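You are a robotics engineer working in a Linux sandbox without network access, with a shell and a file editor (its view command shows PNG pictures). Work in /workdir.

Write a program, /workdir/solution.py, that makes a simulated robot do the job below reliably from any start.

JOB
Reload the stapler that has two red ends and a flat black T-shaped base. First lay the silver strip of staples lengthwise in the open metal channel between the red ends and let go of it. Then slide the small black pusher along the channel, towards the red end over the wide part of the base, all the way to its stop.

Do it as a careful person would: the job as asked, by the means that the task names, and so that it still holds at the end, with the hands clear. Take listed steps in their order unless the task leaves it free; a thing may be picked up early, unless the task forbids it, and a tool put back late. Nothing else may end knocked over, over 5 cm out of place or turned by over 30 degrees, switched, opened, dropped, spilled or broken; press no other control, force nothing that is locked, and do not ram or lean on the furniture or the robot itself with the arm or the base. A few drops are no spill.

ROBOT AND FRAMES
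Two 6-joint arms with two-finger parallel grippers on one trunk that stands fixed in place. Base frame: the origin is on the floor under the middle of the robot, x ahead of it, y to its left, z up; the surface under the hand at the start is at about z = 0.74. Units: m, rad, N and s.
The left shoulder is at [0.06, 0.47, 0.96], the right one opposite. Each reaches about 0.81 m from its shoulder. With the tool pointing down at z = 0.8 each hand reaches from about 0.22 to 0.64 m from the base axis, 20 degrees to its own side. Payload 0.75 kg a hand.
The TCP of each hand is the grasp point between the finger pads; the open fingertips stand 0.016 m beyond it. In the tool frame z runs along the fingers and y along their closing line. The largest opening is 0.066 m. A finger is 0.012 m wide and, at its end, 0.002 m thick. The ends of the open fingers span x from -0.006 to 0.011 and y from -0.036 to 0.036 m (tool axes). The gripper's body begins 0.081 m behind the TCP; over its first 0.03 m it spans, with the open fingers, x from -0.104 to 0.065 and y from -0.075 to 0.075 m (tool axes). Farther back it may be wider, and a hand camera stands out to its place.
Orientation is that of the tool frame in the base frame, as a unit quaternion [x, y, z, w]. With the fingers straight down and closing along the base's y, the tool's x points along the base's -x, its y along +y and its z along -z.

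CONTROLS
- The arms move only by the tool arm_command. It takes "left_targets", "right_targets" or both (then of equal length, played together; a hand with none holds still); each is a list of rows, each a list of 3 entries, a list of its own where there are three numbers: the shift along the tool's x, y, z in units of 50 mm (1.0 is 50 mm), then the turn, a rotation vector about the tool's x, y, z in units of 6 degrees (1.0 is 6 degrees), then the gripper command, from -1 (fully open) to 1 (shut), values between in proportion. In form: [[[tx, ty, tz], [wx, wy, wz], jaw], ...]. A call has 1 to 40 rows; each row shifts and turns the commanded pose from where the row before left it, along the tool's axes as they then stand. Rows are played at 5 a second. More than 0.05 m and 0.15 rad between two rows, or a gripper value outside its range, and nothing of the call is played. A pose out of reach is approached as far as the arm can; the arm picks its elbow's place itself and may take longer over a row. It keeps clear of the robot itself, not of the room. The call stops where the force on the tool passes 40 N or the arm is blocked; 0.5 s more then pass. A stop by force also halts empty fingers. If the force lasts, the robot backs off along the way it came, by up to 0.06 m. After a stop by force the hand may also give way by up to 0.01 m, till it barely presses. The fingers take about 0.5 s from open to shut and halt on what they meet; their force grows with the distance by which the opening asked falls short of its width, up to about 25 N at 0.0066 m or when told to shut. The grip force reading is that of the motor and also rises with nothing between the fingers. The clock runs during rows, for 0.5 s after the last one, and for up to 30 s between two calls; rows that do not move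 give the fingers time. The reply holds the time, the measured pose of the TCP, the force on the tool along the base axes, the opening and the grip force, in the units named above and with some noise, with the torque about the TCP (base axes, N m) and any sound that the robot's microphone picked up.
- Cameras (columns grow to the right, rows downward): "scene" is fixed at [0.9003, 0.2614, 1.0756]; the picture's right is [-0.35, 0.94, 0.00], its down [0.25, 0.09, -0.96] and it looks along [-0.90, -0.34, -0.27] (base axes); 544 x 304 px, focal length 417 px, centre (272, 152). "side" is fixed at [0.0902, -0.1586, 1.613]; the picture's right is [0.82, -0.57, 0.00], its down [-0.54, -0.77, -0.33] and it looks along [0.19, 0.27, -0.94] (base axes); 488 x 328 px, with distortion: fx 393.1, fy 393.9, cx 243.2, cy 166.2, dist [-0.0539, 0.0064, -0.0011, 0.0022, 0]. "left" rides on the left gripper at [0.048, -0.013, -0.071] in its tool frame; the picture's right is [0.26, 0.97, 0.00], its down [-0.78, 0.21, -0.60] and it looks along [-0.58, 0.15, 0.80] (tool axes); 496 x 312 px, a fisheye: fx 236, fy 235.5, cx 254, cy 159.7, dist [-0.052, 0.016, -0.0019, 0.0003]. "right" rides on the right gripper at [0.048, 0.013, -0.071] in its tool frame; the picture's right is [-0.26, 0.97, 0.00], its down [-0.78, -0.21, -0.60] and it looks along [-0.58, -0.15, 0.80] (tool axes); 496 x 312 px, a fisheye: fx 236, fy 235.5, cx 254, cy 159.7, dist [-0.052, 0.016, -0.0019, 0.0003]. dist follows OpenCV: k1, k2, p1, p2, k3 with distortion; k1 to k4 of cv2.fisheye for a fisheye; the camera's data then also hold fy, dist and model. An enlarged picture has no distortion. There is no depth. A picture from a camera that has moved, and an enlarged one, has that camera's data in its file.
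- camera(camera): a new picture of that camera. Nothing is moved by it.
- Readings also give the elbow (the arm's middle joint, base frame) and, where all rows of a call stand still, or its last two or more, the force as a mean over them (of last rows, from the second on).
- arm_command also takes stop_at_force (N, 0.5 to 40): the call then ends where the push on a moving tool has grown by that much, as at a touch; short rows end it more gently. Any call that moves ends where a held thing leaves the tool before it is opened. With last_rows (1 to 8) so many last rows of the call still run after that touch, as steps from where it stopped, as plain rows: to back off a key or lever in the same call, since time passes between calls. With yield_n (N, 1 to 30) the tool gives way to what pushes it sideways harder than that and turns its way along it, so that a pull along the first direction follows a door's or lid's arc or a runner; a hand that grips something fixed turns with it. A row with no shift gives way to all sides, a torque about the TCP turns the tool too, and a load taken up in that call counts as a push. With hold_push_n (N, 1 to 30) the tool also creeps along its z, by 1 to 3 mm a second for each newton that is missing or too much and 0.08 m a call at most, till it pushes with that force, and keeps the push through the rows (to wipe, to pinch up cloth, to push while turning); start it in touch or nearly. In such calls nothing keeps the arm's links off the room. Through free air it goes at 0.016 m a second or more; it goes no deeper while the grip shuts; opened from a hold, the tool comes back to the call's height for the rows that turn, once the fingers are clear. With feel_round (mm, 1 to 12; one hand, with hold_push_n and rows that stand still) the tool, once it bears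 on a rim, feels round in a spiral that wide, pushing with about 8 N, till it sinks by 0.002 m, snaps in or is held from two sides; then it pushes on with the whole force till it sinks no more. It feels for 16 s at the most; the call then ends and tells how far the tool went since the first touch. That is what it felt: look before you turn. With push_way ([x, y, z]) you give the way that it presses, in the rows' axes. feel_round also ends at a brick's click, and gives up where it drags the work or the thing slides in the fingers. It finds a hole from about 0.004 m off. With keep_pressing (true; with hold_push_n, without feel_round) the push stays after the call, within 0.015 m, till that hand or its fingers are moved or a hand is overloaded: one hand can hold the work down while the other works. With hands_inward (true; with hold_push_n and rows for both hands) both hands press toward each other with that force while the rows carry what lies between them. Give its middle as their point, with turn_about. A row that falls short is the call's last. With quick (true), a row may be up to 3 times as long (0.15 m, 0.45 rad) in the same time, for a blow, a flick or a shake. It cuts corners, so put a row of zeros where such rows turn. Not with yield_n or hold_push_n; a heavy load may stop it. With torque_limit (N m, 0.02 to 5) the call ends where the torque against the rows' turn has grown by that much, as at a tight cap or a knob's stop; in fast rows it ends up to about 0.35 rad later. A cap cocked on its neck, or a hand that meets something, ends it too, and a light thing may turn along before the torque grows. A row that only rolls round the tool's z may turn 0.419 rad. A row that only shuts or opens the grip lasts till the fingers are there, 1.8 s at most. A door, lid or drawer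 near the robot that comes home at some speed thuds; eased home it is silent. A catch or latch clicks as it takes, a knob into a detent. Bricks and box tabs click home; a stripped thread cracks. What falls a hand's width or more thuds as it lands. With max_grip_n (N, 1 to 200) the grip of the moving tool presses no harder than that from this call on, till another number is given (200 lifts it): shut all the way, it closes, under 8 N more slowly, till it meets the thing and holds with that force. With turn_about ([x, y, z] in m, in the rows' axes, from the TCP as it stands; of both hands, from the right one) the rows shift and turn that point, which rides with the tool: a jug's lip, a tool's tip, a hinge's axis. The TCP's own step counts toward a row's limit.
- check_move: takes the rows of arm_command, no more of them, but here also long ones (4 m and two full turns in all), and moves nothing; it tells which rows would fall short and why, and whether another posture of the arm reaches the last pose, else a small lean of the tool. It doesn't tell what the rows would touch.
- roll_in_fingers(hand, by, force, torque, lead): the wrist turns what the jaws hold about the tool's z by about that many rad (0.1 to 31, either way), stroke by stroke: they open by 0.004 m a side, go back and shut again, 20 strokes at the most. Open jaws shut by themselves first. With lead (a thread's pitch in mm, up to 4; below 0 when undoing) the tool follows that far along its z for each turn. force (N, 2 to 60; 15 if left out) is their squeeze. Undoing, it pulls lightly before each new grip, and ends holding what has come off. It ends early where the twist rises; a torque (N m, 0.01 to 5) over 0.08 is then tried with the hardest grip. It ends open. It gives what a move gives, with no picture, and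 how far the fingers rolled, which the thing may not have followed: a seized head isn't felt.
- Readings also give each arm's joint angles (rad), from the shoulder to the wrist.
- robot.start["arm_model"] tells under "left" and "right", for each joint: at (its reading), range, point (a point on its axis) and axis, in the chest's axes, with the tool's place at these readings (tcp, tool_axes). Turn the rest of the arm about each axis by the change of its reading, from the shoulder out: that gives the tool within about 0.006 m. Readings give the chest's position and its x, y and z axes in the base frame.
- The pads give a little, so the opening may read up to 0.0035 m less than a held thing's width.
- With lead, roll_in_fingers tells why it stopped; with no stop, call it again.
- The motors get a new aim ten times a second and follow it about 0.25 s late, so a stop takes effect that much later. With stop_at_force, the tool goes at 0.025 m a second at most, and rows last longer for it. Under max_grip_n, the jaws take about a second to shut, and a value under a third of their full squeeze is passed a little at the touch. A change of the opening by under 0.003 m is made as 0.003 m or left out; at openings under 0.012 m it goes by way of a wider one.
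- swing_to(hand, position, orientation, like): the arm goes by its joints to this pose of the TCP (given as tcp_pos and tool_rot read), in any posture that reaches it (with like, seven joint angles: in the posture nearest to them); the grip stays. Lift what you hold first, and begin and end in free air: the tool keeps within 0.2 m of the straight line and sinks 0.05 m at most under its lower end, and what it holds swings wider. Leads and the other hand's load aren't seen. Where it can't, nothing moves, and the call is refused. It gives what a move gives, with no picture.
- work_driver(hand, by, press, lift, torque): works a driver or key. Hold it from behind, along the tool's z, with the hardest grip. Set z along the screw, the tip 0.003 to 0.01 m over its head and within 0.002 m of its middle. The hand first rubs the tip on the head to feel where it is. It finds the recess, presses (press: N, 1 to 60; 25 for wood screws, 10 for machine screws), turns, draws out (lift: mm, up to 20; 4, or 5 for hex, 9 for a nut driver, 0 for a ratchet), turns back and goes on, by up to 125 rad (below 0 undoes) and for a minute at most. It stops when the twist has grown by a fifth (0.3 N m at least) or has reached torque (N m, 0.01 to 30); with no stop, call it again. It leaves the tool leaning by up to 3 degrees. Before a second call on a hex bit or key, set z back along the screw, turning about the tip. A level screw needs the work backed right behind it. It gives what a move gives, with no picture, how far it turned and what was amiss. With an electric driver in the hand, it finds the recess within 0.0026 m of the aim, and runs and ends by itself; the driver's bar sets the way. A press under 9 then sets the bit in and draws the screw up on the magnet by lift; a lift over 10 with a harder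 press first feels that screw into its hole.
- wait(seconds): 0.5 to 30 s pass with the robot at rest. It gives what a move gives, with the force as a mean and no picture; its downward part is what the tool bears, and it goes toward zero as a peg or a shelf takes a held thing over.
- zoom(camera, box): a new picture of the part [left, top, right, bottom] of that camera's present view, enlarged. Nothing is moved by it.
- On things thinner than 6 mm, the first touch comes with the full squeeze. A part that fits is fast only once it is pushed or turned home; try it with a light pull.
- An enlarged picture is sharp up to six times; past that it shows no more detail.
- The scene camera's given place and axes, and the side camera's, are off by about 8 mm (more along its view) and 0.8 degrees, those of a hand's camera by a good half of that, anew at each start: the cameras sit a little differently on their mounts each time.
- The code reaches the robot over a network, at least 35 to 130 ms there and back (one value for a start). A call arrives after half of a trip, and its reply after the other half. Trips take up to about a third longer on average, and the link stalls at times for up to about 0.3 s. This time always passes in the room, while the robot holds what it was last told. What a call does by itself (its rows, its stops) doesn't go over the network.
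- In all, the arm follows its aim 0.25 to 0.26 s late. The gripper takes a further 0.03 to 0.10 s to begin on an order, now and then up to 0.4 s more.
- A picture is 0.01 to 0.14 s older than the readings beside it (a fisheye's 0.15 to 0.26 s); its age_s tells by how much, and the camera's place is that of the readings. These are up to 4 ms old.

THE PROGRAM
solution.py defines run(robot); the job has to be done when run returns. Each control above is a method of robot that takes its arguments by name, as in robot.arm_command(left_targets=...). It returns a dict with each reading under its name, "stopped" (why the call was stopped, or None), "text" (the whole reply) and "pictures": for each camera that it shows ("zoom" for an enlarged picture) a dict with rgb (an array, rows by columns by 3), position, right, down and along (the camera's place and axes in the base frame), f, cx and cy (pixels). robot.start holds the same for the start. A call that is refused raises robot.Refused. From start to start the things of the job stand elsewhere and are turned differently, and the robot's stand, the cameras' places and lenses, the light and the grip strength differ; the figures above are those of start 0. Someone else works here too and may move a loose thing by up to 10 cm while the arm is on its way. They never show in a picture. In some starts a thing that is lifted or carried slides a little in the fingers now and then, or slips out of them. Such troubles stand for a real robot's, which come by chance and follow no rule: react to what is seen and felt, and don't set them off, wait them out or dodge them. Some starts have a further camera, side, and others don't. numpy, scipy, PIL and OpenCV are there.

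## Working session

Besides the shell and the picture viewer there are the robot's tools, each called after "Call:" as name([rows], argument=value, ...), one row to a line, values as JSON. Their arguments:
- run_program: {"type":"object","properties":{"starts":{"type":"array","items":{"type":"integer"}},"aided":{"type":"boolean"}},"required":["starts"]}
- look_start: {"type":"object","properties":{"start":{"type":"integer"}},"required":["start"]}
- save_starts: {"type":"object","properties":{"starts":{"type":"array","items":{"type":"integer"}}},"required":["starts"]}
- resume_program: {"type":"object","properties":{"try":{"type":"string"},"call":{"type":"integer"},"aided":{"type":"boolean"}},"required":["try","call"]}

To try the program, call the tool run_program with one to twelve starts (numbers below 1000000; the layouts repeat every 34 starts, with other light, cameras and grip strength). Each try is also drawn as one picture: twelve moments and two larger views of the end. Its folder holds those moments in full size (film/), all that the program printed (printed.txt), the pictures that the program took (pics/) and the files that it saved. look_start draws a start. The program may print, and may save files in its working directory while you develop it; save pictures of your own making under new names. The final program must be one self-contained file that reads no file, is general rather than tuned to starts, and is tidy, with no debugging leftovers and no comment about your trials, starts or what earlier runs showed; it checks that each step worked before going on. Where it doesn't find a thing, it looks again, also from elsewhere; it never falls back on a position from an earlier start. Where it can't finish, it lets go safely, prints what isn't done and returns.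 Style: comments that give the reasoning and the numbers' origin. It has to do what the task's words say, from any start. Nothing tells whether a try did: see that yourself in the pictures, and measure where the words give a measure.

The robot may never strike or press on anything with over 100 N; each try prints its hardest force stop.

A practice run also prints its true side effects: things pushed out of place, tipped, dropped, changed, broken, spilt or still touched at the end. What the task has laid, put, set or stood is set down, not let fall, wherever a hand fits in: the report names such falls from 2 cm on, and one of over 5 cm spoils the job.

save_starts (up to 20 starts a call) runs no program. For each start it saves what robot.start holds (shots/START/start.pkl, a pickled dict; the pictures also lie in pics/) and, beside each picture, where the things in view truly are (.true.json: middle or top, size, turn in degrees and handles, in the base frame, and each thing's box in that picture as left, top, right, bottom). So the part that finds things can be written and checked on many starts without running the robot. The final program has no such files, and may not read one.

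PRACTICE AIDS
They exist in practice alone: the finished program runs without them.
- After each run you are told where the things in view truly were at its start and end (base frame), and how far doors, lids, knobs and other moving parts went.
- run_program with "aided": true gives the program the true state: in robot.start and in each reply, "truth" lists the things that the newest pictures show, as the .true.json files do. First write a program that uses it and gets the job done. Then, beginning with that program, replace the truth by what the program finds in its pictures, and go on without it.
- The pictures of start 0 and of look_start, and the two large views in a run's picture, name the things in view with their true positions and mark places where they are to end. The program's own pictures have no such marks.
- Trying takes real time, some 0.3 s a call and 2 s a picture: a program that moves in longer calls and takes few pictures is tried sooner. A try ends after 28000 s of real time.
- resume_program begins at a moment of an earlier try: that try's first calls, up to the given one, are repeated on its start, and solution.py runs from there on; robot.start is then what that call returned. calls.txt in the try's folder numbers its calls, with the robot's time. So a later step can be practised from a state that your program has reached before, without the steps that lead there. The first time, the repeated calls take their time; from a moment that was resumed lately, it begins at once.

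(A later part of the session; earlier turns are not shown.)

```bash
cd /workdir && ls -la . src dev runs && cat src/a_base.py
```

```text
.:
total 72
drwxr-xr-x  8 agent agent  4096 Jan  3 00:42 .
drwxr-xr-x 22 root  root   4096 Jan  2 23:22 ..
drwxr-xr-x  2 agent agent  4096 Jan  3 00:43 dev
drwxr-xr-x  2 agent agent  4096 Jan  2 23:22 pics
drwxr-xr-x  9 agent agent  4096 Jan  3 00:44 runs
drwxr-xr-x 42 agent agent  4096 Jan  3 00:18 shots
-rw-r--r--  1 agent agent 38002 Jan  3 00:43 solution.py
drwxr-xr-x  2 agent agent  4096 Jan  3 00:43 src
drwxr-xr-x  3 agent agent  4096 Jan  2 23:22 start0

dev:
total 9720
drwxr-xr-x 2 agent agent    4096 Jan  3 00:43 .
drwxr-xr-x 8 agent agent    4096 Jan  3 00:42 ..
-rw-r--r-- 1 agent agent    4546 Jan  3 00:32 ba.pkl
-rw-r--r-- 1 agent agent    5860 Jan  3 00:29 ba.py
-rw-r--r-- 1 agent agent    1473 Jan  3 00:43 exp1.py
-rw-r--r-- 1 agent agent    2889 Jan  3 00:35 fing.py
-rw-r--r-- 1 agent agent    1748 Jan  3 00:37 fing2.py
-rw-r--r-- 1 agent agent    1206 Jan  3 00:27 geo.py
-rw-r--r-- 1 agent agent    1138 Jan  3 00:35 kin.py
-rw-r--r-- 1 agent agent     842 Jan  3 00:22 lib0.py
-rw-r--r-- 1 agent agent     631 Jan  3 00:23 m.py
-rw-r--r-- 1 agent agent 1900009 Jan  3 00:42 m1.png
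-rw-r--r-- 1 agent agent 5969625 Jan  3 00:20 m2.png
-rw-r--r-- 1 agent agent 1997612 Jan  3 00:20 m3.png
-rw-r--r-- 1 agent agent     751 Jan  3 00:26 ml.py
-rw-r--r-- 1 agent agent     455 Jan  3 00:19 mont.py
-rw-r--r-- 1 agent agent    1035 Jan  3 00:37 plate.py
-rw-r--r-- 1 agent agent    1534 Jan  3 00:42 t1.py
-rw-r--r-- 1 agent agent    1038 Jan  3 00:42 t2.py
-rw-r--r-- 1 agent agent     961 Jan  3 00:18 tab.py
-rw-r--r-- 1 agent agent    1240 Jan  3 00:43 wrap.py

runs:
total 36
drwxr-xr-x 9 agent agent 4096 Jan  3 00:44 .
drwxr-xr-x 8 agent agent 4096 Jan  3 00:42 ..
drwxr-xr-x 4 agent agent 4096 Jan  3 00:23 003_start0
drwxr-xr-x 4 agent agent 4096 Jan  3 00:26 004_start0
drwxr-xr-x 4 agent agent 4096 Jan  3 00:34 005_start0
drwxr-xr-x 4 agent agent 4096 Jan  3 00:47 006_start14
drwxr-xr-x 4 agent agent 4096 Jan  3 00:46 006_start15
drwxr-xr-x 4 agent agent 4096 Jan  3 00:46 006_start3
drwxr-xr-x 4 agent agent 4096 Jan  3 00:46 006_start8

src:
total 52
drwxr-xr-x 2 agent agent  4096 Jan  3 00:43 .
drwxr-xr-x 8 agent agent  4096 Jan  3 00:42 ..
-rw-r--r-- 1 agent agent  5363 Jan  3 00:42 a_base.py
-rw-r--r-- 1 agent agent 20601 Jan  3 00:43 b_vision.py
-rw-r--r-- 1 agent agent  9325 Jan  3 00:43 c_arm.py
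"""Reload the stapler: lay the strip of staples in the channel, then slide the pusher home.

The channel leaves the strip 3 mm a side, while the arms' readings are off by a centimetre and
some degrees.  So every fine move is steered by the hand's own camera: shape models of the
fingertips, the strip and the stapler are fitted to its pictures, and the hand is moved by
what lies between them.  The fixed cameras only tell where to look.

Poses are 4 x 4 matrices, in the base frame unless said otherwise; units are m, rad and N.
"""
import itertools

import cv2
import numpy as np
from scipy import ndimage
from scipy.spatial.transform import Rotation

MM = 1e-3
DEG = np.pi / 180
TABLE_Z = 0.74
inv = np.linalg.inv
norm = np.linalg.norm


# ------------------------------------------------------------------------------ geometry

def frame(axes=np.eye(3), origin=(0, 0, 0)):
    pose = np.eye(4)
    pose[:3, :3], pose[:3, 3] = axes, origin
    return pose


def rotation(vector):
    return cv2.Rodrigues(np.array(vector, float))[0]


def rotvec(axes):
    return Rotation.from_matrix(axes).as_rotvec()


def shift(x=0.0, y=0.0, z=0.0):
    return frame(origin=(x, y, z))


def turn(x=0.0, y=0.0, z=0.0):
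    return frame(rotation((x, y, z)))


def apply(pose, points):
    return np.asarray(points) @ pose[:3, :3].T + pose[:3, 3]


def unit(vectors):
    return vectors / (norm(vectors, axis=-1, keepdims=True) + 1e-12)


def heading(pose):
    return np.arctan2(pose[1, 0], pose[0, 0])


def levelled(pose):
    return shift(*pose[:3, 3]) @ turn(z=heading(pose))


def difference(a, b):
    """The shift and the turn (base axes) that take pose a to pose b."""
    return np.r_[b[:3, 3] - a[:3, 3], rotvec(b[:3, :3] @ a[:3, :3].T)]


def grid(xs, ys, z=0.0):
    """Points of a plane, indexed [x, y]."""
    return np.stack(np.broadcast_arrays(np.asarray(xs)[:, None], np.asarray(ys), z), -1)


class Solid:
    """A convex body with the eight corners of a box, rounded off by `radius` all round."""
    EDGES = [(i, i | bit) for i in range(8) for bit in (1, 2, 4) if not i & bit]

    def __init__(self, corners, radius=0.0):
        self.corners, self.radius = np.asarray(corners, float), radius

    @classmethod
    def box(cls, xs, half_width, zs, radius=0.0):
        """From outer measures in mm."""
        spans = [(low + radius, high - radius) for low, high in (xs, (-half_width, half_width), zs)]
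        return cls(np.array(list(itertools.product(*spans))) * MM, radius * MM)

    def moved(self, pose):
        return Solid(apply(pose, self.corners), self.radius)

    def distance(self, points):
        """Of points from the body's bounding box."""
        beyond = np.maximum(self.corners.min(0) - points, points - self.corners.max(0))
        return norm(np.maximum(beyond, 0), axis=-1) - self.radius

    def outline(self, eye, spacing):
        """Samples of the silhouette as seen from `eye`: (point, tangent, outward normal) each."""
        samples = []
        for i, j in self.EDGES:
            a, b = self.corners[i], self.corners[j]
            outward = unit(np.cross(b - a, a - eye))
            outward *= np.sign((a - self.corners.mean(0)) @ outward)
            if ((self.corners - a) @ outward).max() < 1e-6:
                count = int(np.ceil(norm(b - a) / spacing - 0.5))
                samples += [(a + (b - a) * (k + 0.5) / count + self.radius * outward,
                             unit(b - a), outward) for k in range(count)]
        return np.reshape(samples, (-1, 3, 3))


# ------------------------------------------------------------------------------ the things
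# All measures are in mm and were taken from enlarged pictures.

# The stapler's frame: on the table under its middle, x along the channel towards the wide end.
WIDE_BASE = Solid.box((0, 150), 110, (2.5, 11.5), 3.6)
STEM = Solid.box((-150, 4), 34.8, (2.5, 11.5), 3.6)
REAR_END = Solid.box((-147.6, -110.2), 17.9, (11, 50), 5.8)
FRONT_END = Solid.box((52.5, 95.3), 15.9, (34, 62), 8.4)
CHANNEL = Solid.box((-110, 53), 11, (34, 48))
TAB = Solid.box((-103, -97), 7.8, (47, 75.5), 2)           # the black pusher, drawn back
PUSHER_FACE = -94 * MM                                     # front of the metal block under it
TRAVEL = 46 * MM                                           # the channel's length less the strip's
BASE_Z, FLOOR_Z, RIM_Z = 12 * MM, 36 * MM, 48 * MM
RIM_Y = 10 * MM                                            # middle of the 2 mm walls

# The strip's frame: in the middle of its top face, x along it.  A dark seam crosses it every
# 4 mm.  The metal mirrors the room, so only the seams look alike from every side.
STRIP_LENGTH, STRIP_WIDTH, STRIP_HEIGHT = 100 * MM, 12 * MM, 8 * MM
STRIP = Solid.box((-50, 50), 6, (-8, 0))
PITCH = 4 * MM
SEAMS = np.arange(-12, 13) * PITCH

# The fingers are wedges that end in an edge 10 mm long.  TIP is midway between the two edges.
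FULL_OPENING = 66 * MM
TIP = shift(3.1 * MM, 0, 16 * MM)


def fingers(opening, length):
    """The last `length` of both fingers, in the tool frame."""
    return [Solid(apply(TIP, [(x, side * (opening / 2 + y), -up)
                              for up in (0, length)
                              for x in (-5 * MM - 0.366 * up, 5 * MM + 0.196 * up)
                              for y in (0.105 * up, 1.5 * MM + 0.45 * up)]))
            for side in (-1, 1)]
```

```bash
cd /workdir && cat src/b_vision.py
```

```text
# ------------------------------------------------------------------------------ pictures

def camera_pose(data):
    axes = np.c_[data["right"], data["down"], data["along"]]
    return frame(Rotation.from_matrix(axes).as_matrix(), data["position"])


class Picture:
    """An undistorted picture.  Its methods take points in the camera's frame."""

    def __init__(self, data, pose):
        self.pose, self.f = pose, data["f"]
        self.centre = np.array([data["cx"], data["cy"]]) - 0.5
        # In logarithms, exposure and colour cast drop out of differences; 15 damps dark grain.
        rgb = np.asarray(data["rgb"], np.float32) + 15
        self.light = np.log(rgb.mean(2))
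        self.red = np.log(rgb[..., 0] / rgb[..., 1])
        self.red -= np.median(self.red)
        self.free = np.zeros_like(self.light)
        self.free[2:-2, 2:-2] = 1

    def pixels(self, points):
        return points[..., :2] / np.maximum(points[..., 2:], MM) * self.f + self.centre

    def sample(self, image, points):
        at = self.pixels(points).reshape(len(points), -1, 2).astype(np.float32)
        values = cv2.remap(image, at, None, cv2.INTER_LINEAR, borderMode=cv2.BORDER_REPLICATE)
        return values.reshape(points.shape[:-1])

    def without(self, solids, margin):
        """The mask of free pixels, less these bodies and a margin round them."""
        free = self.free.copy()
        ring = np.array([(np.cos(a), np.sin(a), 0) for a in np.arange(8) * np.pi / 4])
        for solid in solids:
            points = (solid.corners[:, None] + ring * (solid.radius + margin)).reshape(-1, 3)
            hull = cv2.convexHull(np.clip(self.pixels(points), -3e4, 3e4).astype(np.int32))
            cv2.fillConvexPoly(free, hull, 0)
        return free

    def shows(self, points):
        return self.sample(self.free, points) > 0.99

    def on_level(self, pixel, z):
        """Where a pixel's ray meets the height z (base frame)."""
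        ray = self.pose[:3, :3] @ np.r_[(pixel - self.centre) / self.f, 1]
        return self.pose[:3, 3] + ray * (z - self.pose[2, 3]) / min(ray[2], -1e-3)


class Estimate:
    """A thing's pose in the camera's frame, held near a first guess.

    `spread` tells how far the guess may be off: three shifts and three turns in the frame
    `pivot`.  `error` is the present correction, in units of that spread.
    """

    def __init__(self, guess, pivot, spread):
        self.pivot, self.rest = pivot, inv(pivot) @ guess
        self.spread, self.error = np.asarray(spread, float), np.zeros(6)

    def pose_at(self, error):
        step = error * self.spread
        return self.pivot @ frame(rotation(step[3:]), step[:3]) @ self.rest

    @property
    def pose(self):
        return self.pose_at(self.error)

    def fit(self, picture, points, seen, tangents, tolerance):
        """Bring model points onto lines that were seen (points and tangents, camera frame).

        Misses well beyond `tolerance` (px) count for little.  Returns the misses in px.
        """
        normals = unit(np.cross(seen, tangents))
        normals *= picture.f / (norm(normals[:, :2], axis=1) * seen[:, 2])[:, None]

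        def misses(error):
            return (apply(self.pose_at(error), points) * normals).sum(1)

        for widen in (4, 2, 1, 1, 1):
            miss = misses(self.error)
            slope = np.array([(misses(self.error + 1e-4 * e) - miss) / 1e-4 for e in np.eye(6)])
            weighted = slope / (tolerance ** 2 + (miss / widen) ** 2)
            self.error = self.error - np.linalg.solve(weighted @ slope.T + np.eye(6),
                                                      weighted @ miss + self.error)
        return misses(self.error)


def loose(metres, radians):
    return [metres] * 3 + [radians] * 3


def best_offsets(response, offsets):
    """Place (between the samples, by a parabola) and height of each row's highest peak."""
    before, here, after = response[:, :-2], response[:, 1:-1], response[:, 2:]
    peaks = np.where((here > before) & (here >= after), here, 0)
    at = np.arange(len(peaks)), peaks.argmax(1)
    bend = np.minimum(before[at] - 2 * here[at] + after[at], -1e-9)
    between = np.clip((before[at] - after[at]) / (2 * bend), -1, 1)
    return offsets[at[1] + 1] + between * (offsets[1] - offsets[0]), peaks[at]


# ------------------------------------------------------------------------------ outlines
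# A model is a dict of outline samples by how they show: "dark" (lighter outside), "shade" (the
# same, but soft), "red" (less red outside) or "rim" (a thin light line).

def match_outline(picture, estimate, model_at, reaches):
    """Fit a model to the edges within each reach (px) in turn.

    Returns, by kind, which samples ended within 1.5 px of an edge.
    """
    for reach in reaches:
        pose, model = estimate.pose, model_at(estimate.pose)
        kinds = np.concatenate([[kind] * len(part) for kind, part in model.items()])
        if len(kinds) < 12:
            return {kind: np.zeros(1, bool) for kind in model}
        points, tangents, outwards = np.concatenate(list(model.values())).transpose(1, 0, 2)
        at = apply(pose, points)
        at /= at[:, 2:]
        tangents, outwards = (v @ pose[:3, :3].T for v in (tangents, outwards))
        along = unit(tangents - at * tangents[:, 2:]) / picture.f
        across = np.cross(along, (0, 0, 1))
        across *= np.sign((across * (outwards - at * outwards[:, 2:])).sum(1))[:, None]
        offsets = np.arange(-reach - 3, reach + 3.1, 0.5)
        probes = (at[:, None, None] + across[:, None, None] * offsets[:, None, None]
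                  + along[:, None, None] * np.arange(-2, 3)[:, None])
        light, red = (picture.sample(image, probes).mean(2) for image in (picture.light, picture.red))
        # Blur moves an edge's steepest point in the logarithm, but not in the light itself.
        light = np.exp(light - light.max(1, keepdims=True))
        response = np.select([kinds[:, None] == "rim", kinds[:, None] == "red"],
                             [-8 * ndimage.gaussian_filter1d(light, 4, order=2),
                              -ndimage.gaussian_filter1d(red * light, 2, order=1)],
                             ndimage.gaussian_filter1d(light, 2, order=1))
        offset, strength = best_offsets(response[:, 5:-5], offsets[5:-5])
        found = strength > 0.015                           # a step of about a tenth
        seen = at + across * offset[:, None]
        tolerance = np.where(kinds == "shade", 25, max(0.6, reach / 5))
        miss = estimate.fit(picture, points[found], seen[found], along[found], tolerance[found])
        found[found] = abs(miss) < 1.5
    return {kind: found[kinds == kind] for kind in model}


def search_outline(picture, estimate, model, bands):
    """Move an estimate that may be far off to where its model covers dark and red patches.

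    Random poses are rated by the contrast between points a band inside and outside the
    outline, and drawn anew round the best ones while the band narrows.
    """
    random = np.random.default_rng(0)
    errors = random.normal(size=(3000, 6)) * 1.2
    for band in bands:
        steps = errors * estimate.spread
        turns = Rotation.from_rotvec(steps[:, 3:]).as_matrix()
        score = -0.002 * (errors ** 2).sum(1)
        for kind, image, weight in (("dark", picture.light, 1), ("shade", picture.light, 0.4),
                                    ("red", -picture.red, 0.4)):
            if len(model.get(kind, ())):
                part = model[kind][::1 + len(model[kind]) // 100]
                pairs = np.r_[part[:, 0] + band * part[:, 2], part[:, 0] - band * part[:, 2]]
                pairs = apply(estimate.rest, pairs) @ turns.transpose(0, 2, 1) + steps[:, None, :3]
                pairs = apply(estimate.pivot, pairs).reshape(len(errors), 2, -1, 3)
                values = picture.sample(image, pairs)
                contrast = np.clip(values[:, 0] - values[:, 1], -0.2, 0.6)
                score += weight * np.where(picture.shows(pairs).all(1), contrast, 0.3).mean(1)
        best = errors[np.argsort(-score)[:50]]
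        errors = np.r_[best, np.repeat(best, 20, 0)
                       + random.multivariate_normal(np.zeros(6), 0.3 * np.cov(best.T), 1000)]
    estimate.error = best[0]


def stapler_model(picture, pose):
    """What shows of the stapler at this pose (camera frame)."""
    eye = inv(pose)[:3, 3]

    def visible(samples, behind):
        free = picture.without([solid.moved(pose) for solid in behind], 2 * MM)
        return samples[picture.sample(free, apply(pose, samples[:, 0])) > 0.99]

    upper = [REAR_END, FRONT_END, CHANNEL, TAB]
    rims = np.array([((x, y, RIM_Z), (1, 0, 0), (0, 1, 0))
                     for x in np.arange(-88, 50, 3) * MM for y in (-RIM_Y, RIM_Y)])
    base = np.r_[visible(WIDE_BASE.outline(eye, 4 * MM), upper + [STEM]),
                 visible(STEM.outline(eye, 3 * MM), upper + [WIDE_BASE])]
    # Where the camera looks at the base's side, the shadow under it blurs the edge by some mm.
    shaded = base[:, 2, 2] < -0.05
    return {"dark": base[~shaded], "shade": base[shaded],
            "red": np.r_[visible(REAR_END.outline(eye, 3 * MM), [CHANNEL, TAB]),
                         visible(FRONT_END.outline(eye, 3 * MM), [CHANNEL, TAB])],
            "rim": visible(rims, [REAR_END, FRONT_END, TAB])}


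def fit_stapler(picture, guess, pivot, spread):
    """The stapler's pose (camera frame) near a guess, or None if it isn't there."""
    estimate = Estimate(guess, pivot, spread)
    search_outline(picture, estimate, stapler_model(picture, guess), np.array([11, 9, 7, 5, 3, 2]) * MM)
    found = match_outline(picture, estimate, lambda pose: stapler_model(picture, pose), (10, 6, 4, 3, 2))
    if found["dark"].sum() >= 40 and np.r_[found["dark"], found["red"]].mean() > 0.6:
        return estimate.pose
    return None


def stapler_guesses(picture):
    """Poses (base frame) given by pairs of red patches, best first by how dark their T is."""
    red = (cv2.GaussianBlur(picture.red, (0, 0), 1) > 0.45).astype(np.uint8)
    _, _, stats, centres = cv2.connectedComponentsWithStats(red)
    centres = centres[1:][stats[1:, cv2.CC_STAT_AREA] > 25]
    rear, front = REAR_END.corners.mean(0), FRONT_END.corners.mean(0)
    rated = []
    for pixel_a, pixel_b in itertools.permutations(centres, 2):
        a, b = picture.on_level(pixel_a, TABLE_Z + rear[2]), picture.on_level(pixel_b, TABLE_Z + front[2])
        if abs(norm(b - a) - norm(front - rear)) > 0.045 or norm(a[:2]) > 1:
            continue
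        pose = (shift(*(a + b)[:2] / 2, TABLE_Z) @ turn(z=np.arctan2(b[1] - a[1], b[0] - a[0]))
                @ shift(-(rear + front)[0] / 2))
        seen = inv(picture.pose) @ pose
        model = stapler_model(picture, seen)
        dark = np.r_[model["dark"], model["shade"]]
        if len(dark) > 40:
            inside, outside = (picture.sample(picture.light, apply(seen, dark[:, 0] + band * dark[:, 2]))
                               for band in (-12 * MM, 12 * MM))
            rated.append((np.clip(outside - inside, -0.6, 0.6).mean(), pose))
    return [pose for contrast, pose in sorted(rated, key=lambda r: -r[0]) if contrast > 0.2]


def fit_fingers(picture, guess, opening):
    """The tool's pose (camera frame) from the fingertips' outline, and the share that fits."""
    def model(pose):
        eye = inv(pose)[:3, 3]
        samples = np.concatenate([finger.outline(eye, MM) for finger in fingers(opening, 0.05)])
        samples = samples[samples[:, 0, 2] > TIP[2, 3] - 25 * MM]      # they curve farther up
        return {"dark": samples[picture.shows(apply(pose, samples[:, 0]))]}

    estimate = Estimate(guess, guess @ TIP, loose(4 * MM, 0.25 * DEG))  # the mount's stated error
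    search_outline(picture, estimate, model(guess), np.array([2.5, 2, 1.5, 1, 0.5]) * MM)
    found = match_outline(picture, estimate, model, (6, 3, 2))
    return estimate.pose, found["dark"].mean()


# ------------------------------------------------------------------------------ the strip

def level_view(picture, image, plane, xs, ys):
    """An image resampled on a plane (camera frame), and where the picture shows that plane."""
    points = apply(plane, grid(xs, ys))
    pixels_a_step = (xs[1] - xs[0]) * picture.f / norm(plane[:3, 3])
    smooth = cv2.GaussianBlur(image, (0, 0), max(0.3, 0.4 * pixels_a_step))
    return picture.sample(smooth, points), picture.shows(points)


def bar_scores(images, step, surround):
    """How well a strip-sized bar is filled, for each place and direction.

    `images(angle)` gives the evidence for a bar in that direction.  The bar is rated by the
    weaker ones of its five sections, less the evidence `surround` to its sides and past its ends.
    """
    angles = np.arange(0, 180, 5) * DEG
    scores = []
    for angle in angles:
        image = cv2.GaussianBlur(images(angle), (0, 0), 2.5 * MM / step)

        def at(along, across):
            x, y = rotation((0, 0, angle))[:2, :2] @ (along, across) / step
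            return cv2.warpAffine(image, np.array([[1, 0, -y], [0, 1, -x]]), image.shape[::-1])

        places = np.linspace(-42, 42, 5) * MM
        sections = np.sort([at(x, 0) - np.maximum(at(x, surround), at(x, -surround)) for x in places], 0)
        scores.append(sections[:4].mean(0) - 0.3 * (at(-62 * MM, 0) + at(62 * MM, 0)))
    return np.max(scores, 0), angles[np.argmax(scores, 0)]


def best_bars(score, angle, plane, xs, ys, least, count):
    """Poses of the highest peaks of `bar_scores`, 3 cm or more apart."""
    peak = (score == ndimage.maximum_filter(score, int(0.06 / (xs[1] - xs[0])))) & (score > least)
    order = np.argwhere(peak)[np.argsort(-score[peak])[:count]]
    return [plane @ shift(xs[i], ys[j]) @ turn(z=angle[i, j]) for i, j in order]


def strip_guesses(picture):
    """Poses (base frame) of strip-sized bars that stand out from the table within the arms' reach."""
    step = 3 * MM
    plane = shift(0.45, 0, TABLE_Z + STRIP_HEIGHT / 2)
    xs, ys = np.arange(-0.33, 0.33, step), np.arange(-0.7, 0.7, step)
    light, shown = level_view(picture, picture.light, inv(picture.pose) @ plane, xs, ys)
    red, _ = level_view(picture, picture.red, inv(picture.pose) @ plane, xs, ys)
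    ground = cv2.medianBlur(np.uint8((light - 2.7) * 85), 17) / np.float32(85) + np.float32(2.7)
    evidence = np.tanh(abs(light - ground) / 0.1) * shown * (abs(red) < 0.25)
    score, angle = bar_scores(lambda _: evidence, step, 22 * MM)
    return best_bars(score, angle, plane @ shift(z=STRIP_HEIGHT / 2), xs, ys, 0.1, 3)


def seam_guesses(picture, centre, radius):
    """Level poses (base frame) near `centre` at which the picture has the seams' rhythm."""
    step, thin = 0.5 * MM, 4
    size = cv2.getOptimalDFTSize(int((2 * radius + 0.13) / step / thin)) * thin
    xs = (np.arange(size) - size / 2) * step
    plane = shift(*centre)
    light, shown = level_view(picture, picture.light, inv(picture.pose) @ plane, xs, xs)
    # Closing fills thin dark lines but leaves plain edges alone.
    lines = cv2.morphologyEx(light, cv2.MORPH_BLACKHAT, np.ones((5, 5)))
    spectrum = np.fft.fft2(np.tanh(lines / 0.1) * shown)
    fx, fy = np.meshgrid(*[np.fft.fftfreq(size, step) * PITCH] * 2, indexing="ij")

    def rhythm(angle):
        # Wide enough for a scale that is 15 % off; folding the spectrum thins the result.
        band = spectrum * np.exp(-((fx - np.cos(angle)) ** 2 + (fy - np.sin(angle)) ** 2) / 0.06)
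        folded = band.reshape(thin, size // thin, thin, -1).mean((0, 2))
        return np.sqrt(abs(np.fft.ifft2(folded))).astype(np.float32)

    score, angle = bar_scores(rhythm, step * thin, 20 * MM)
    return best_bars(score, angle, plane, xs[::thin], xs[::thin], 0.01, 2)


def seam_depths(picture, pose, xs, ys):
    """How much darker than both its neighbours each place of the strip's top is (0 if hidden)."""
    light, shown = level_view(picture, picture.light, pose, xs, ys)
    light = ndimage.gaussian_filter(light, (0.15 * MM / (xs[1] - xs[0]), 0.4 * MM / (ys[1] - ys[0])))
    aside = int(round(1.1 * MM / (xs[1] - xs[0])))
    before, after = np.roll(light, aside, 0), np.roll(light, -aside, 0)
    return ((before + after) / 2 - light - 0.4 * abs(before - after)) * shown, shown


def fit_strip(picture, guess, spread):
    """The strip's pose (camera frame) near a guess, from its seams; None if it isn't there."""
    estimate = Estimate(guess, guess, spread)
    step = 0.2 * MM
    xs, ys = np.arange(-400, 401) * step, np.arange(-80, 81) * step
    middle = abs(ys) < 4 * MM

    def sideways(profiles):
        """The middle of the 12 mm band in profiles across the strip."""
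        kernel = np.r_[-np.ones(10), np.ones(10), np.full(41, 0.3), np.ones(10), -np.ones(10)]
        return best_offsets(ndimage.correlate1d(profiles, kernel, mode="constant"), ys)[0]

    def fit(pose, points, seen, lengthwise, tolerance):
        tangents = np.where(np.array(lengthwise)[:, None], pose[:3, 0], pose[:3, 1])
        return estimate.fit(picture, points, apply(pose, seen), tangents, tolerance)

    # First the centre line, from where the rhythm is strong, whatever its phase.
    pose = estimate.pose
    depth, shown = seam_depths(picture, pose, xs, ys)
    places = np.array([x for x in SEAMS[2::4] if shown[np.searchsorted(xs, x), middle].all()])
    if len(places) < 2:
        return None
    waves = np.exp(2j * np.pi * xs / PITCH - ((xs - places[:, None]) / (6 * MM)) ** 2)
    points = np.c_[places, 0 * places, 0 * places]
    fit(pose, points, points + np.outer(sideways(abs(waves @ depth)), (0, 1, 0)), [True] * len(places), 1)

    # Then which seam is which: try every shift, scale and foreshortening of the row.  A seam
    # counts for a match, against it where it is missing, and not at all where it is hidden.
    pose = estimate.pose
    depth, shown = seam_depths(picture, pose, xs, ys)
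    profile, shown = depth[:, middle].mean(1), shown[:, middle].all(1)
    inside = shown & (abs(xs) < STRIP_LENGTH / 2)
    if inside.sum() * step < 7 * PITCH:
        return None
    typical = max(np.percentile(profile[inside], 90), 0.004)
    vote = (np.tanh(ndimage.maximum_filter1d(profile, 3).clip(0) / (0.7 * typical)) - 0.4) * shown
    slide, scale, taper = np.meshgrid(np.arange(-16, 16.1, 0.4) * MM, np.arange(0.8, 1.2, 0.008),
                                      np.arange(-2.4, 2.5, 0.2), sparse=True)
    rows = (slide[..., None] + scale[..., None] * SEAMS / (1 - taper[..., None] * SEAMS))
    score = vote[np.clip(np.rint((rows - xs[0]) / step).astype(int), 0, len(xs) - 1)].sum(-1)
    score -= 0.1 * ((slide / spread[0]) ** 2 + ((scale - 1) * norm(pose[:3, 3]) / spread[2]) ** 2 + taper ** 2)
    row = rows[np.unravel_index(score.argmax(), score.shape)]
    hit = np.interp(row, xs, vote) > 0
    if hit.sum() < 7:
        return None
    points, seen = (np.tile(np.outer(x[hit], (1, 0, 0)), (2, 1)) for x in (SEAMS, row))
    fit(pose, points, seen, [False] * hit.sum() + [True] * hit.sum(), 1)

    # Last, each seam's two halves and its ends.
    near = np.arange(-7, 8)
    at_seams = np.rint((SEAMS - xs[0]) / step).astype(int)[:, None] + near
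    for _ in range(3):
        pose = estimate.pose
        depth, shown = seam_depths(picture, pose, xs, ys)
        visible = shown[at_seams][:, :, abs(ys) < 5 * MM].all((1, 2))
        seams, patches = SEAMS[visible], depth[at_seams[visible]]
        points, seen, strengths = [], [], []
        for y in (-3 * MM, 3 * MM):
            offset, strength = best_offsets(patches[:, :, abs(ys - y) < 2 * MM].mean(2), near * step)
            points.append(np.c_[seams, 0 * seams + y, 0 * seams])
            seen.append(points[-1] + np.outer(offset, (1, 0, 0)))
            strengths.append(strength)
        # The seams run on down the sides, so their middle shows a little below the top.
        points.append(np.c_[seams, 0 * seams, 0 * seams - 1.5 * MM])
        seen.append(np.c_[seams, sideways(patches[:, abs(near) <= 1].mean(1)), 0 * seams])
        clear = np.min(strengths, 0) > 0.2 * typical
        if clear.sum() < 7:
            return None
        points, seen = (np.concatenate([part[clear] for part in parts]) for parts in (points, seen))
        miss = fit(pose, points, seen, np.repeat([False, False, True], clear.sum()), 0.5)
    # Grain would put its false seams anywhere within 1.4 mm; true ones lie within 0.3 mm.
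    good = (abs(miss.reshape(3, -1)[:2]) * norm(pose[:3, 3]) / picture.f < 0.3 * MM).all(0).sum()
    return estimate.pose if good >= max(7, 0.6 * visible.sum()) else None
```

```bash
cd /workdir && cat src/c_arm.py; cat dev/wrap.py; cat dev/exp1.py; cat dev/t1.py
```

```text
# ------------------------------------------------------------------------------ the arms

class Setback(Exception):
    """A step did not go as planned; the job looks again and takes it up anew."""


class Arm:
    """One arm with its gripper and camera.

    `read` is the tool's pose by the motors and `aim` the pose last commanded.  `pose` is where
    the tool truly is, as far as its camera has shown: the reading plus `offset`.
    """

    def __init__(self, robot, side):
        self.robot, self.side = robot, side
        start = robot.start
        model = start["arm_model"][side]
        chest = frame(Rotation.from_matrix(np.transpose(start["chest axes"])).as_matrix(),
                      start["chest position"])
        self.used = np.any(model["axis"], axis=1)          # one of the seven entries is a blank
        self.axes = unit(np.array(model["axis"])[self.used]) @ chest[:3, :3].T
        self.pivots = apply(chest, np.array(model["point"])[self.used])
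        self.limits = np.array(model["range"])[self.used].T
        self.first_joints = np.array(model["at"])[self.used]
        self.first_pose = chest @ frame(Rotation.from_matrix(np.transpose(model["tool_axes"])).as_matrix(),
                                        model["tcp"])
        self.note(start)
        self.aim, self.jaw = self.read, -1.0
        self.offset = np.zeros(6)
        self.lens = start["pictures"][side]
        self.mount = inv(self.read) @ camera_pose(self.lens)
        # Friction halts each joint short of its aim, by 1 cm at the tool for the shoulder.  These
        # are typical lags for falling and for rising angles; each move corrects them.
        self.lags = np.outer((-1, 1), (2.5, 15, 9, 3, 3, 2)) * 1e-3

    def note(self, reply):
        self.read = frame(Rotation.from_quat(reply[self.side + "_tool_rot"]).as_matrix(),
                          reply[self.side + "_tcp_pos"])
        # The angles are rounded to half a millimetre at the tool; the pose gives them finer.
        self.joints = self.solve(self.read, np.array(reply[self.side + "_joint angles"])[self.used])
        self.opening = reply[self.side + "_grip_width"]

    @property
    def pose(self):
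        return frame(rotation(self.offset[3:]) @ self.read[:3, :3], self.read[:3, 3] + self.offset[:3])

    def correct(self, true_pose):
        self.offset = difference(self.read, true_pose)

    def as_read(self, pose):
        return frame(rotation(-self.offset[3:]) @ pose[:3, :3], pose[:3, 3] - self.offset[:3])

    # ---- kinematics

    def forward(self, joints):
        """The tool's pose and its Jacobian."""
        link, axes, pivots = np.eye(4), [], []
        for axis, pivot, angle in zip(self.axes, self.pivots, joints - self.first_joints):
            axes.append(link[:3, :3] @ axis)
            pivots.append(apply(link, pivot))
            spin = rotation(axis * angle)
            link = link @ frame(spin, pivot - spin @ pivot)
        tool = link @ self.first_pose
        return tool, np.c_[np.cross(axes, tool[:3, 3] - np.array(pivots)), axes].T

    def solve(self, goal, joints):
        """The joint angles near `joints` that bring the reading to `goal`, or closest to it."""
        for _ in range(25):
            tool, jacobian = self.forward(joints)
            # The roll is kept apart so that the last joint takes all of it, however large.
            local = tool[:3, :3].T @ goal[:3, :3]
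            roll = np.arctan2(local[1, 0] - local[0, 1], local[0, 0] + local[1, 1])
            miss = np.r_[goal[:3, 3] - tool[:3, 3], np.cross(tool[:3, 2], goal[:3, 2])]
            if norm(miss) + abs(roll) < 2e-5:
                break
            step = np.linalg.solve(jacobian.T @ jacobian + 1e-5 * np.eye(6), jacobian.T @ miss)
            joints = joints + step / max(1, abs(step).max() / 0.3)
            joints[5] += roll * (jacobian[3:, 5] @ tool[:3, 2])
        return joints

    def slack(self, goal, joints):
        """How far (rad) these angles keep from their limits; below 0 if they miss `goal`."""
        if norm(difference(self.forward(joints)[0], goal)) > MM:
            return -1.0
        return min((joints - self.limits[0]).min(), (self.limits[1] - joints).min())

    def ease(self, pose):
        """The joints' slack at a pose, reached by any roll of the wrist."""
        goal = self.as_read(pose)
        joints = self.solve(goal, self.joints)
        joints[5] = (joints[5] + np.pi) % (2 * np.pi) - np.pi
        return self.slack(goal, joints)

    def route(self, goal, stride):
        """Joint angles, row by row, for a straight way to `goal` that starts and ends gently."""
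        start = self.read
        whole = goal[:3, :3] @ start[:3, :3].T
        swing = np.arctan2(whole[1, 0] - whole[0, 1], whole[0, 0] + whole[1, 1])
        for yaw in (swing, swing - np.sign(swing) * 2 * np.pi):    # the long way, if the wrist must
            lean = rotvec((rotation((0, 0, yaw)) @ start[:3, :3]).T @ goal[:3, :3])
            way = goal[:3, 3] - start[:3, 3]
            count = int(np.ceil(np.pi / 2 * max(norm(way) / stride, (abs(yaw) + norm(lean)) / 0.1)))
            route = [self.joints]
            for part in np.sin(np.linspace(0, np.pi / 2, count + 2)[1:]) ** 2:
                pose = frame(rotation((0, 0, yaw * part)) @ start[:3, :3] @ rotation(lean * part),
                             start[:3, 3] + way * part)
                route.append(self.solve(pose, route[-1]))
                if self.slack(pose, route[-1]) < 0.02:
                    break
            else:
                return route
        raise Setback(f"the {self.side} hand does not reach {goal[:3, 3].round(3)}")

    # ---- moving

    def play(self, aims, **options):
        """Command these poses, one a row."""
        for first in range(0, len(aims), 40):
            rows, aim = [], self.aim
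            for pose in aims[first:first + 40]:
                step, aim = inv(aim) @ pose, pose
                rows.append([(step[:3, 3] / 0.05).tolist(), (rotvec(step[:3, :3]) / (6 * DEG)).tolist(),
                             self.jaw])
            reply = self.robot.arm_command(**{self.side + "_targets": rows}, **options)
            self.note(reply)
            trouble = reply["stopped"] or "; ".join(key for key in reply if "out of reach" in key)
            self.aim = self.read if trouble else aim
            if trouble:
                raise Setback(f"the {self.side} arm stopped: {trouble}")

    def move(self, pose, stride=0.025):
        """Go straight to a pose, by at most `stride` a row, leading each joint by its lag."""
        route = self.route(self.as_read(pose), stride)
        lead = self.solve(self.aim, self.joints) - self.joints
        sense, farthest, aims = np.zeros(6), self.joints, []
        for joints in route[1:]:
            moving = abs(joints - farthest) > 0.001        # less is below the motors' resolution
            sense = np.where(moving, np.sign(joints - farthest), sense)
            farthest = np.where(moving | ((joints - farthest) * sense > 0), joints, farthest)
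            lead = np.select([sense < 0, sense > 0], list(self.lags), lead)
            if not aims:
                aims.append(self.joints + 0.7 * lead)      # take up the play, so that all start together
            aims.append(farthest + lead)
        self.play([self.forward(joints)[0] for joints in aims])
        for lags, moved in zip(self.lags, (sense < 0, sense > 0)):
            lags[moved] += 0.7 * (np.clip(aims[-1] - self.joints, -0.035, 0.035) - lags)[moved]

    def settle(self, pose, stride=0.008, within=0.8 * MM):
        """Go to a pose and mend what friction leaves, until the strip's ends would be `within` it."""
        for _ in range(5):
            self.move(pose, stride)
            miss = difference(self.pose @ TIP, pose @ TIP)
            if max(abs(miss[:3]).max(), abs(miss[3:]).max() * STRIP_LENGTH / 2) < within:
                return

    def open_to(self, opening, rows=3):
        self.jaw = float(np.clip(1 - 2 * opening / FULL_OPENING, -1, 1))
        self.play([self.aim] * rows)

    # ---- looking

    def look(self, box):
        """An enlarged picture from the hand, with the fingers masked."""
        picture = Picture(zoom(self.robot, self.side, box), self.pose @ self.mount)
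        picture.free = picture.without([finger.moved(inv(self.mount))
                                        for finger in fingers(self.opening, 0.07)], 1.2 * MM)
        return picture

    def look_at(self, points):
        return self.look(box_round(self.lens, apply(inv(self.pose @ self.mount), points)))


def box_round(lens, points):
    """The part of a camera's picture that holds these points (camera frame)."""
    off_axis = np.arctan2(norm(points[:, :2], axis=1), points[:, 2])
    if lens.get("model") == "fisheye":
        radius = off_axis * (1 + lens["dist"][0] * off_axis ** 2)
    else:
        radius = np.tan(np.minimum(off_axis, 1.2))
    pixels = unit(points[:, :2]) * radius[:, None] * lens["f"] + (lens["cx"], lens["cy"])
    size = np.array(np.shape(lens["rgb"])[1::-1])
    low = np.clip(pixels.min(0) - 4, 0, size - 60)
    return np.r_[low, np.clip(pixels.max(0) + 4, low + 60, size)]


def zoom(robot, camera, box):
    return robot.zoom(camera=camera, box=[int(edge) for edge in box])["pictures"]["zoom"]




# ---- development logging (not part of the final program)
import pickle as _pickle, traceback as _tb
np.set_printoptions(precision=2, suppress=True, linewidth=200)
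_LOG = []; _OUT = []
def _P(*a):
    _OUT.append(" ".join(str(x) for x in a))
def _d6(v): return np.asarray(v) / ([MM] * 3 + [DEG] * 3)
class _Spy:
    def __init__(s, r): s._r = r; s.start = r.start; s.Refused = r.Refused
    def __getattr__(s, n):
        f = getattr(s._r, n)
        def g(**k):
            r = f(**k); _LOG.append((n, k, r)); return r
        return g
_move = Arm.move
def _mv(self, pose, stride=0.025):
    d0 = difference(self.pose @ TIP, pose @ TIP)
    try:
        _move(self, pose, stride)
    finally:
        r = _LOG[-1][2] if _LOG else {}
        _P(f"#{len(_LOG)} t={r.get('t')} {self.side} move", _d6(d0).round(1), "miss", _d6(difference(pose @ TIP, self.pose @ TIP)).round(1), "w", self.opening, "F", r.get(self.side + "_contact_force"))
Arm.move = _mv
_run = run
def run(robot):
    try:
        _run(_Spy(robot))
    except BaseException:
        _P(_tb.format_exc()); raise
    finally:
        _pickle.dump((robot.start, _LOG, globals().get("_EXTRA")), open("log.pkl", "wb"))
        open("out.txt", "w").write("\n".join(_OUT) + "\n")
_EXTRA=[]
def run(robot):
    T={t['name']:t for t in robot.start['truth']}
    b=T['booklet stapler'];W=shift(*b['centre'][:2],.74)@turn(z=(b['yaw']-90)*DEG)
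    A={h:Arm(robot,h) for h in('left','right')}
    def tool(F,x,y,z,yaw,lean=0): return F@shift(x,y,z)@turn(z=yaw*DEG)@turn(x=np.pi)@turn(y=lean*DEG)@inv(TIP)
    def shot(tag,a,box,F): _EXTRA.append((tag,a.side,a.read,a.joints,a.opening,zoom(robot,a.side,box),F,_LOG[-1][2].get('truth')))
    WIDE=[120,0,390,200];FING=[150,50,365,200]
    L,R=A['left'],A['right'];I=np.eye(4)
    L.move(tool(I,.36,.3,.95,180));R.move(tool(I,.33,-.33,.93,225,15));shot('fing',R,FING,W)
    for x,z,yaw,lean in[(-.02,.15,180,0),(-.02,.09,180,0),(-.02,.075,180,0),(-.022,.077,180,0),(-.02,.11,180,-12),(-.02,.11,180,12),(-.07,.14,90,0),(-.07,.105,90,0),(-.04,.105,90,0),(-.07,.105,90,0)]:
        R.settle(tool(W,x,0,z,yaw,lean),.015);shot('stap',R,WIDE,W)
    R.move(tool(I,.33,-.35,.97,180))
    s=T['staple strip'];S=shift(*s['centre'][:2],.748)@turn(z=((s['yaw']+90-60)%180+60)*DEG)
    for z in(.13,.07,.04):
        try: L.settle(tool(S,0,0,z,0,0),.015)
        except Setback as e: _P(e)
        if z>.1: shot('fing',L,FING,S)
        shot('strip',L,[160,0,350,180],S)
    L.move(tool(S,0,0,.15,0,0))
    for x,z,yaw,lean in[(.1,.14,0,0),(-.01,.14,180,24),(-.01,.09,180,24),(-.01,.075,180,24),(-.012,.077,180,24)]:
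        try: L.settle(tool(W,x,0,z,yaw,lean),.015);shot('stap',L,WIDE,W)
        except Setback as e: _P(e)
import pickle,time,sys
exec(open('src/a_base.py').read()+open('src/b_vision.py').read())
np.set_printoptions(precision=2,suppress=True,linewidth=200)
def tool(r,h): return frame(Rotation.from_quat(r[h+'_tool_rot']).as_matrix(),r[h+'_tcp_pos'])
def d6(a,b): return difference(a,b)/([MM]*3+[DEG]*3)
if __name__=='__main__':
  L=pickle.load(open('runs/004_start0/log.pkl','rb'))
  W=shift(.34,-.05,.74)@turn(z=90*DEG);S=shift(.303,.213,.748)@turn(z=37*DEG)
  for i in list(range(5,23))+[25,29,30,32,33,35,36,38,39]:
    h='right' if i<29 else 'left'
    d=L[i][1]['pictures']['zoom'];p=Picture(d,camera_pose(d));T=tool(L[i][2],h);M=inv(p.pose)@T;w=L[i][2][h+'_grip_width']
    t=time.time();M2,sh=fit_fingers(p,M,w);t1=time.time()-t
    p.free=p.without([f.moved(M2) for f in fingers(w,.07)],2*MM)
    print(i,'fing',d6(np.eye(4),inv(M)@M2),round(sh,2),round(t1,1),end=' ')
    t=time.time()
    if h=='right':
        X=fit_stapler(p,inv(p.pose)@W,M,loose(.012,3*DEG))
        print('stap',None if X is None else d6(T,W@inv(X)@M2),round(time.time()-t,1))
    else:
        g=seam_guesses(p,S[:3,3],.03);print(len(g),d6(S,g[0]),round(time.time()-t,1),end=' ')
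        X=fit_strip(p,inv(p.pose)@g[0],loose(.015,5*DEG))
        print('strip',None if X is None else d6(T,S@inv(X)@M2),round(time.time()-t,1))
  for i in(31,34,37):
        d=L[i][1]['pictures']['zoom'];p=Picture(d,camera_pose(d))
        g=seam_guesses(p,S[:3,3],.03);X=fit_strip(p,inv(p.pose)@g[0],loose(.015,1*DEG));print(d6(S,g[0]),None if X is None else d6(S,p.pose@X))
```

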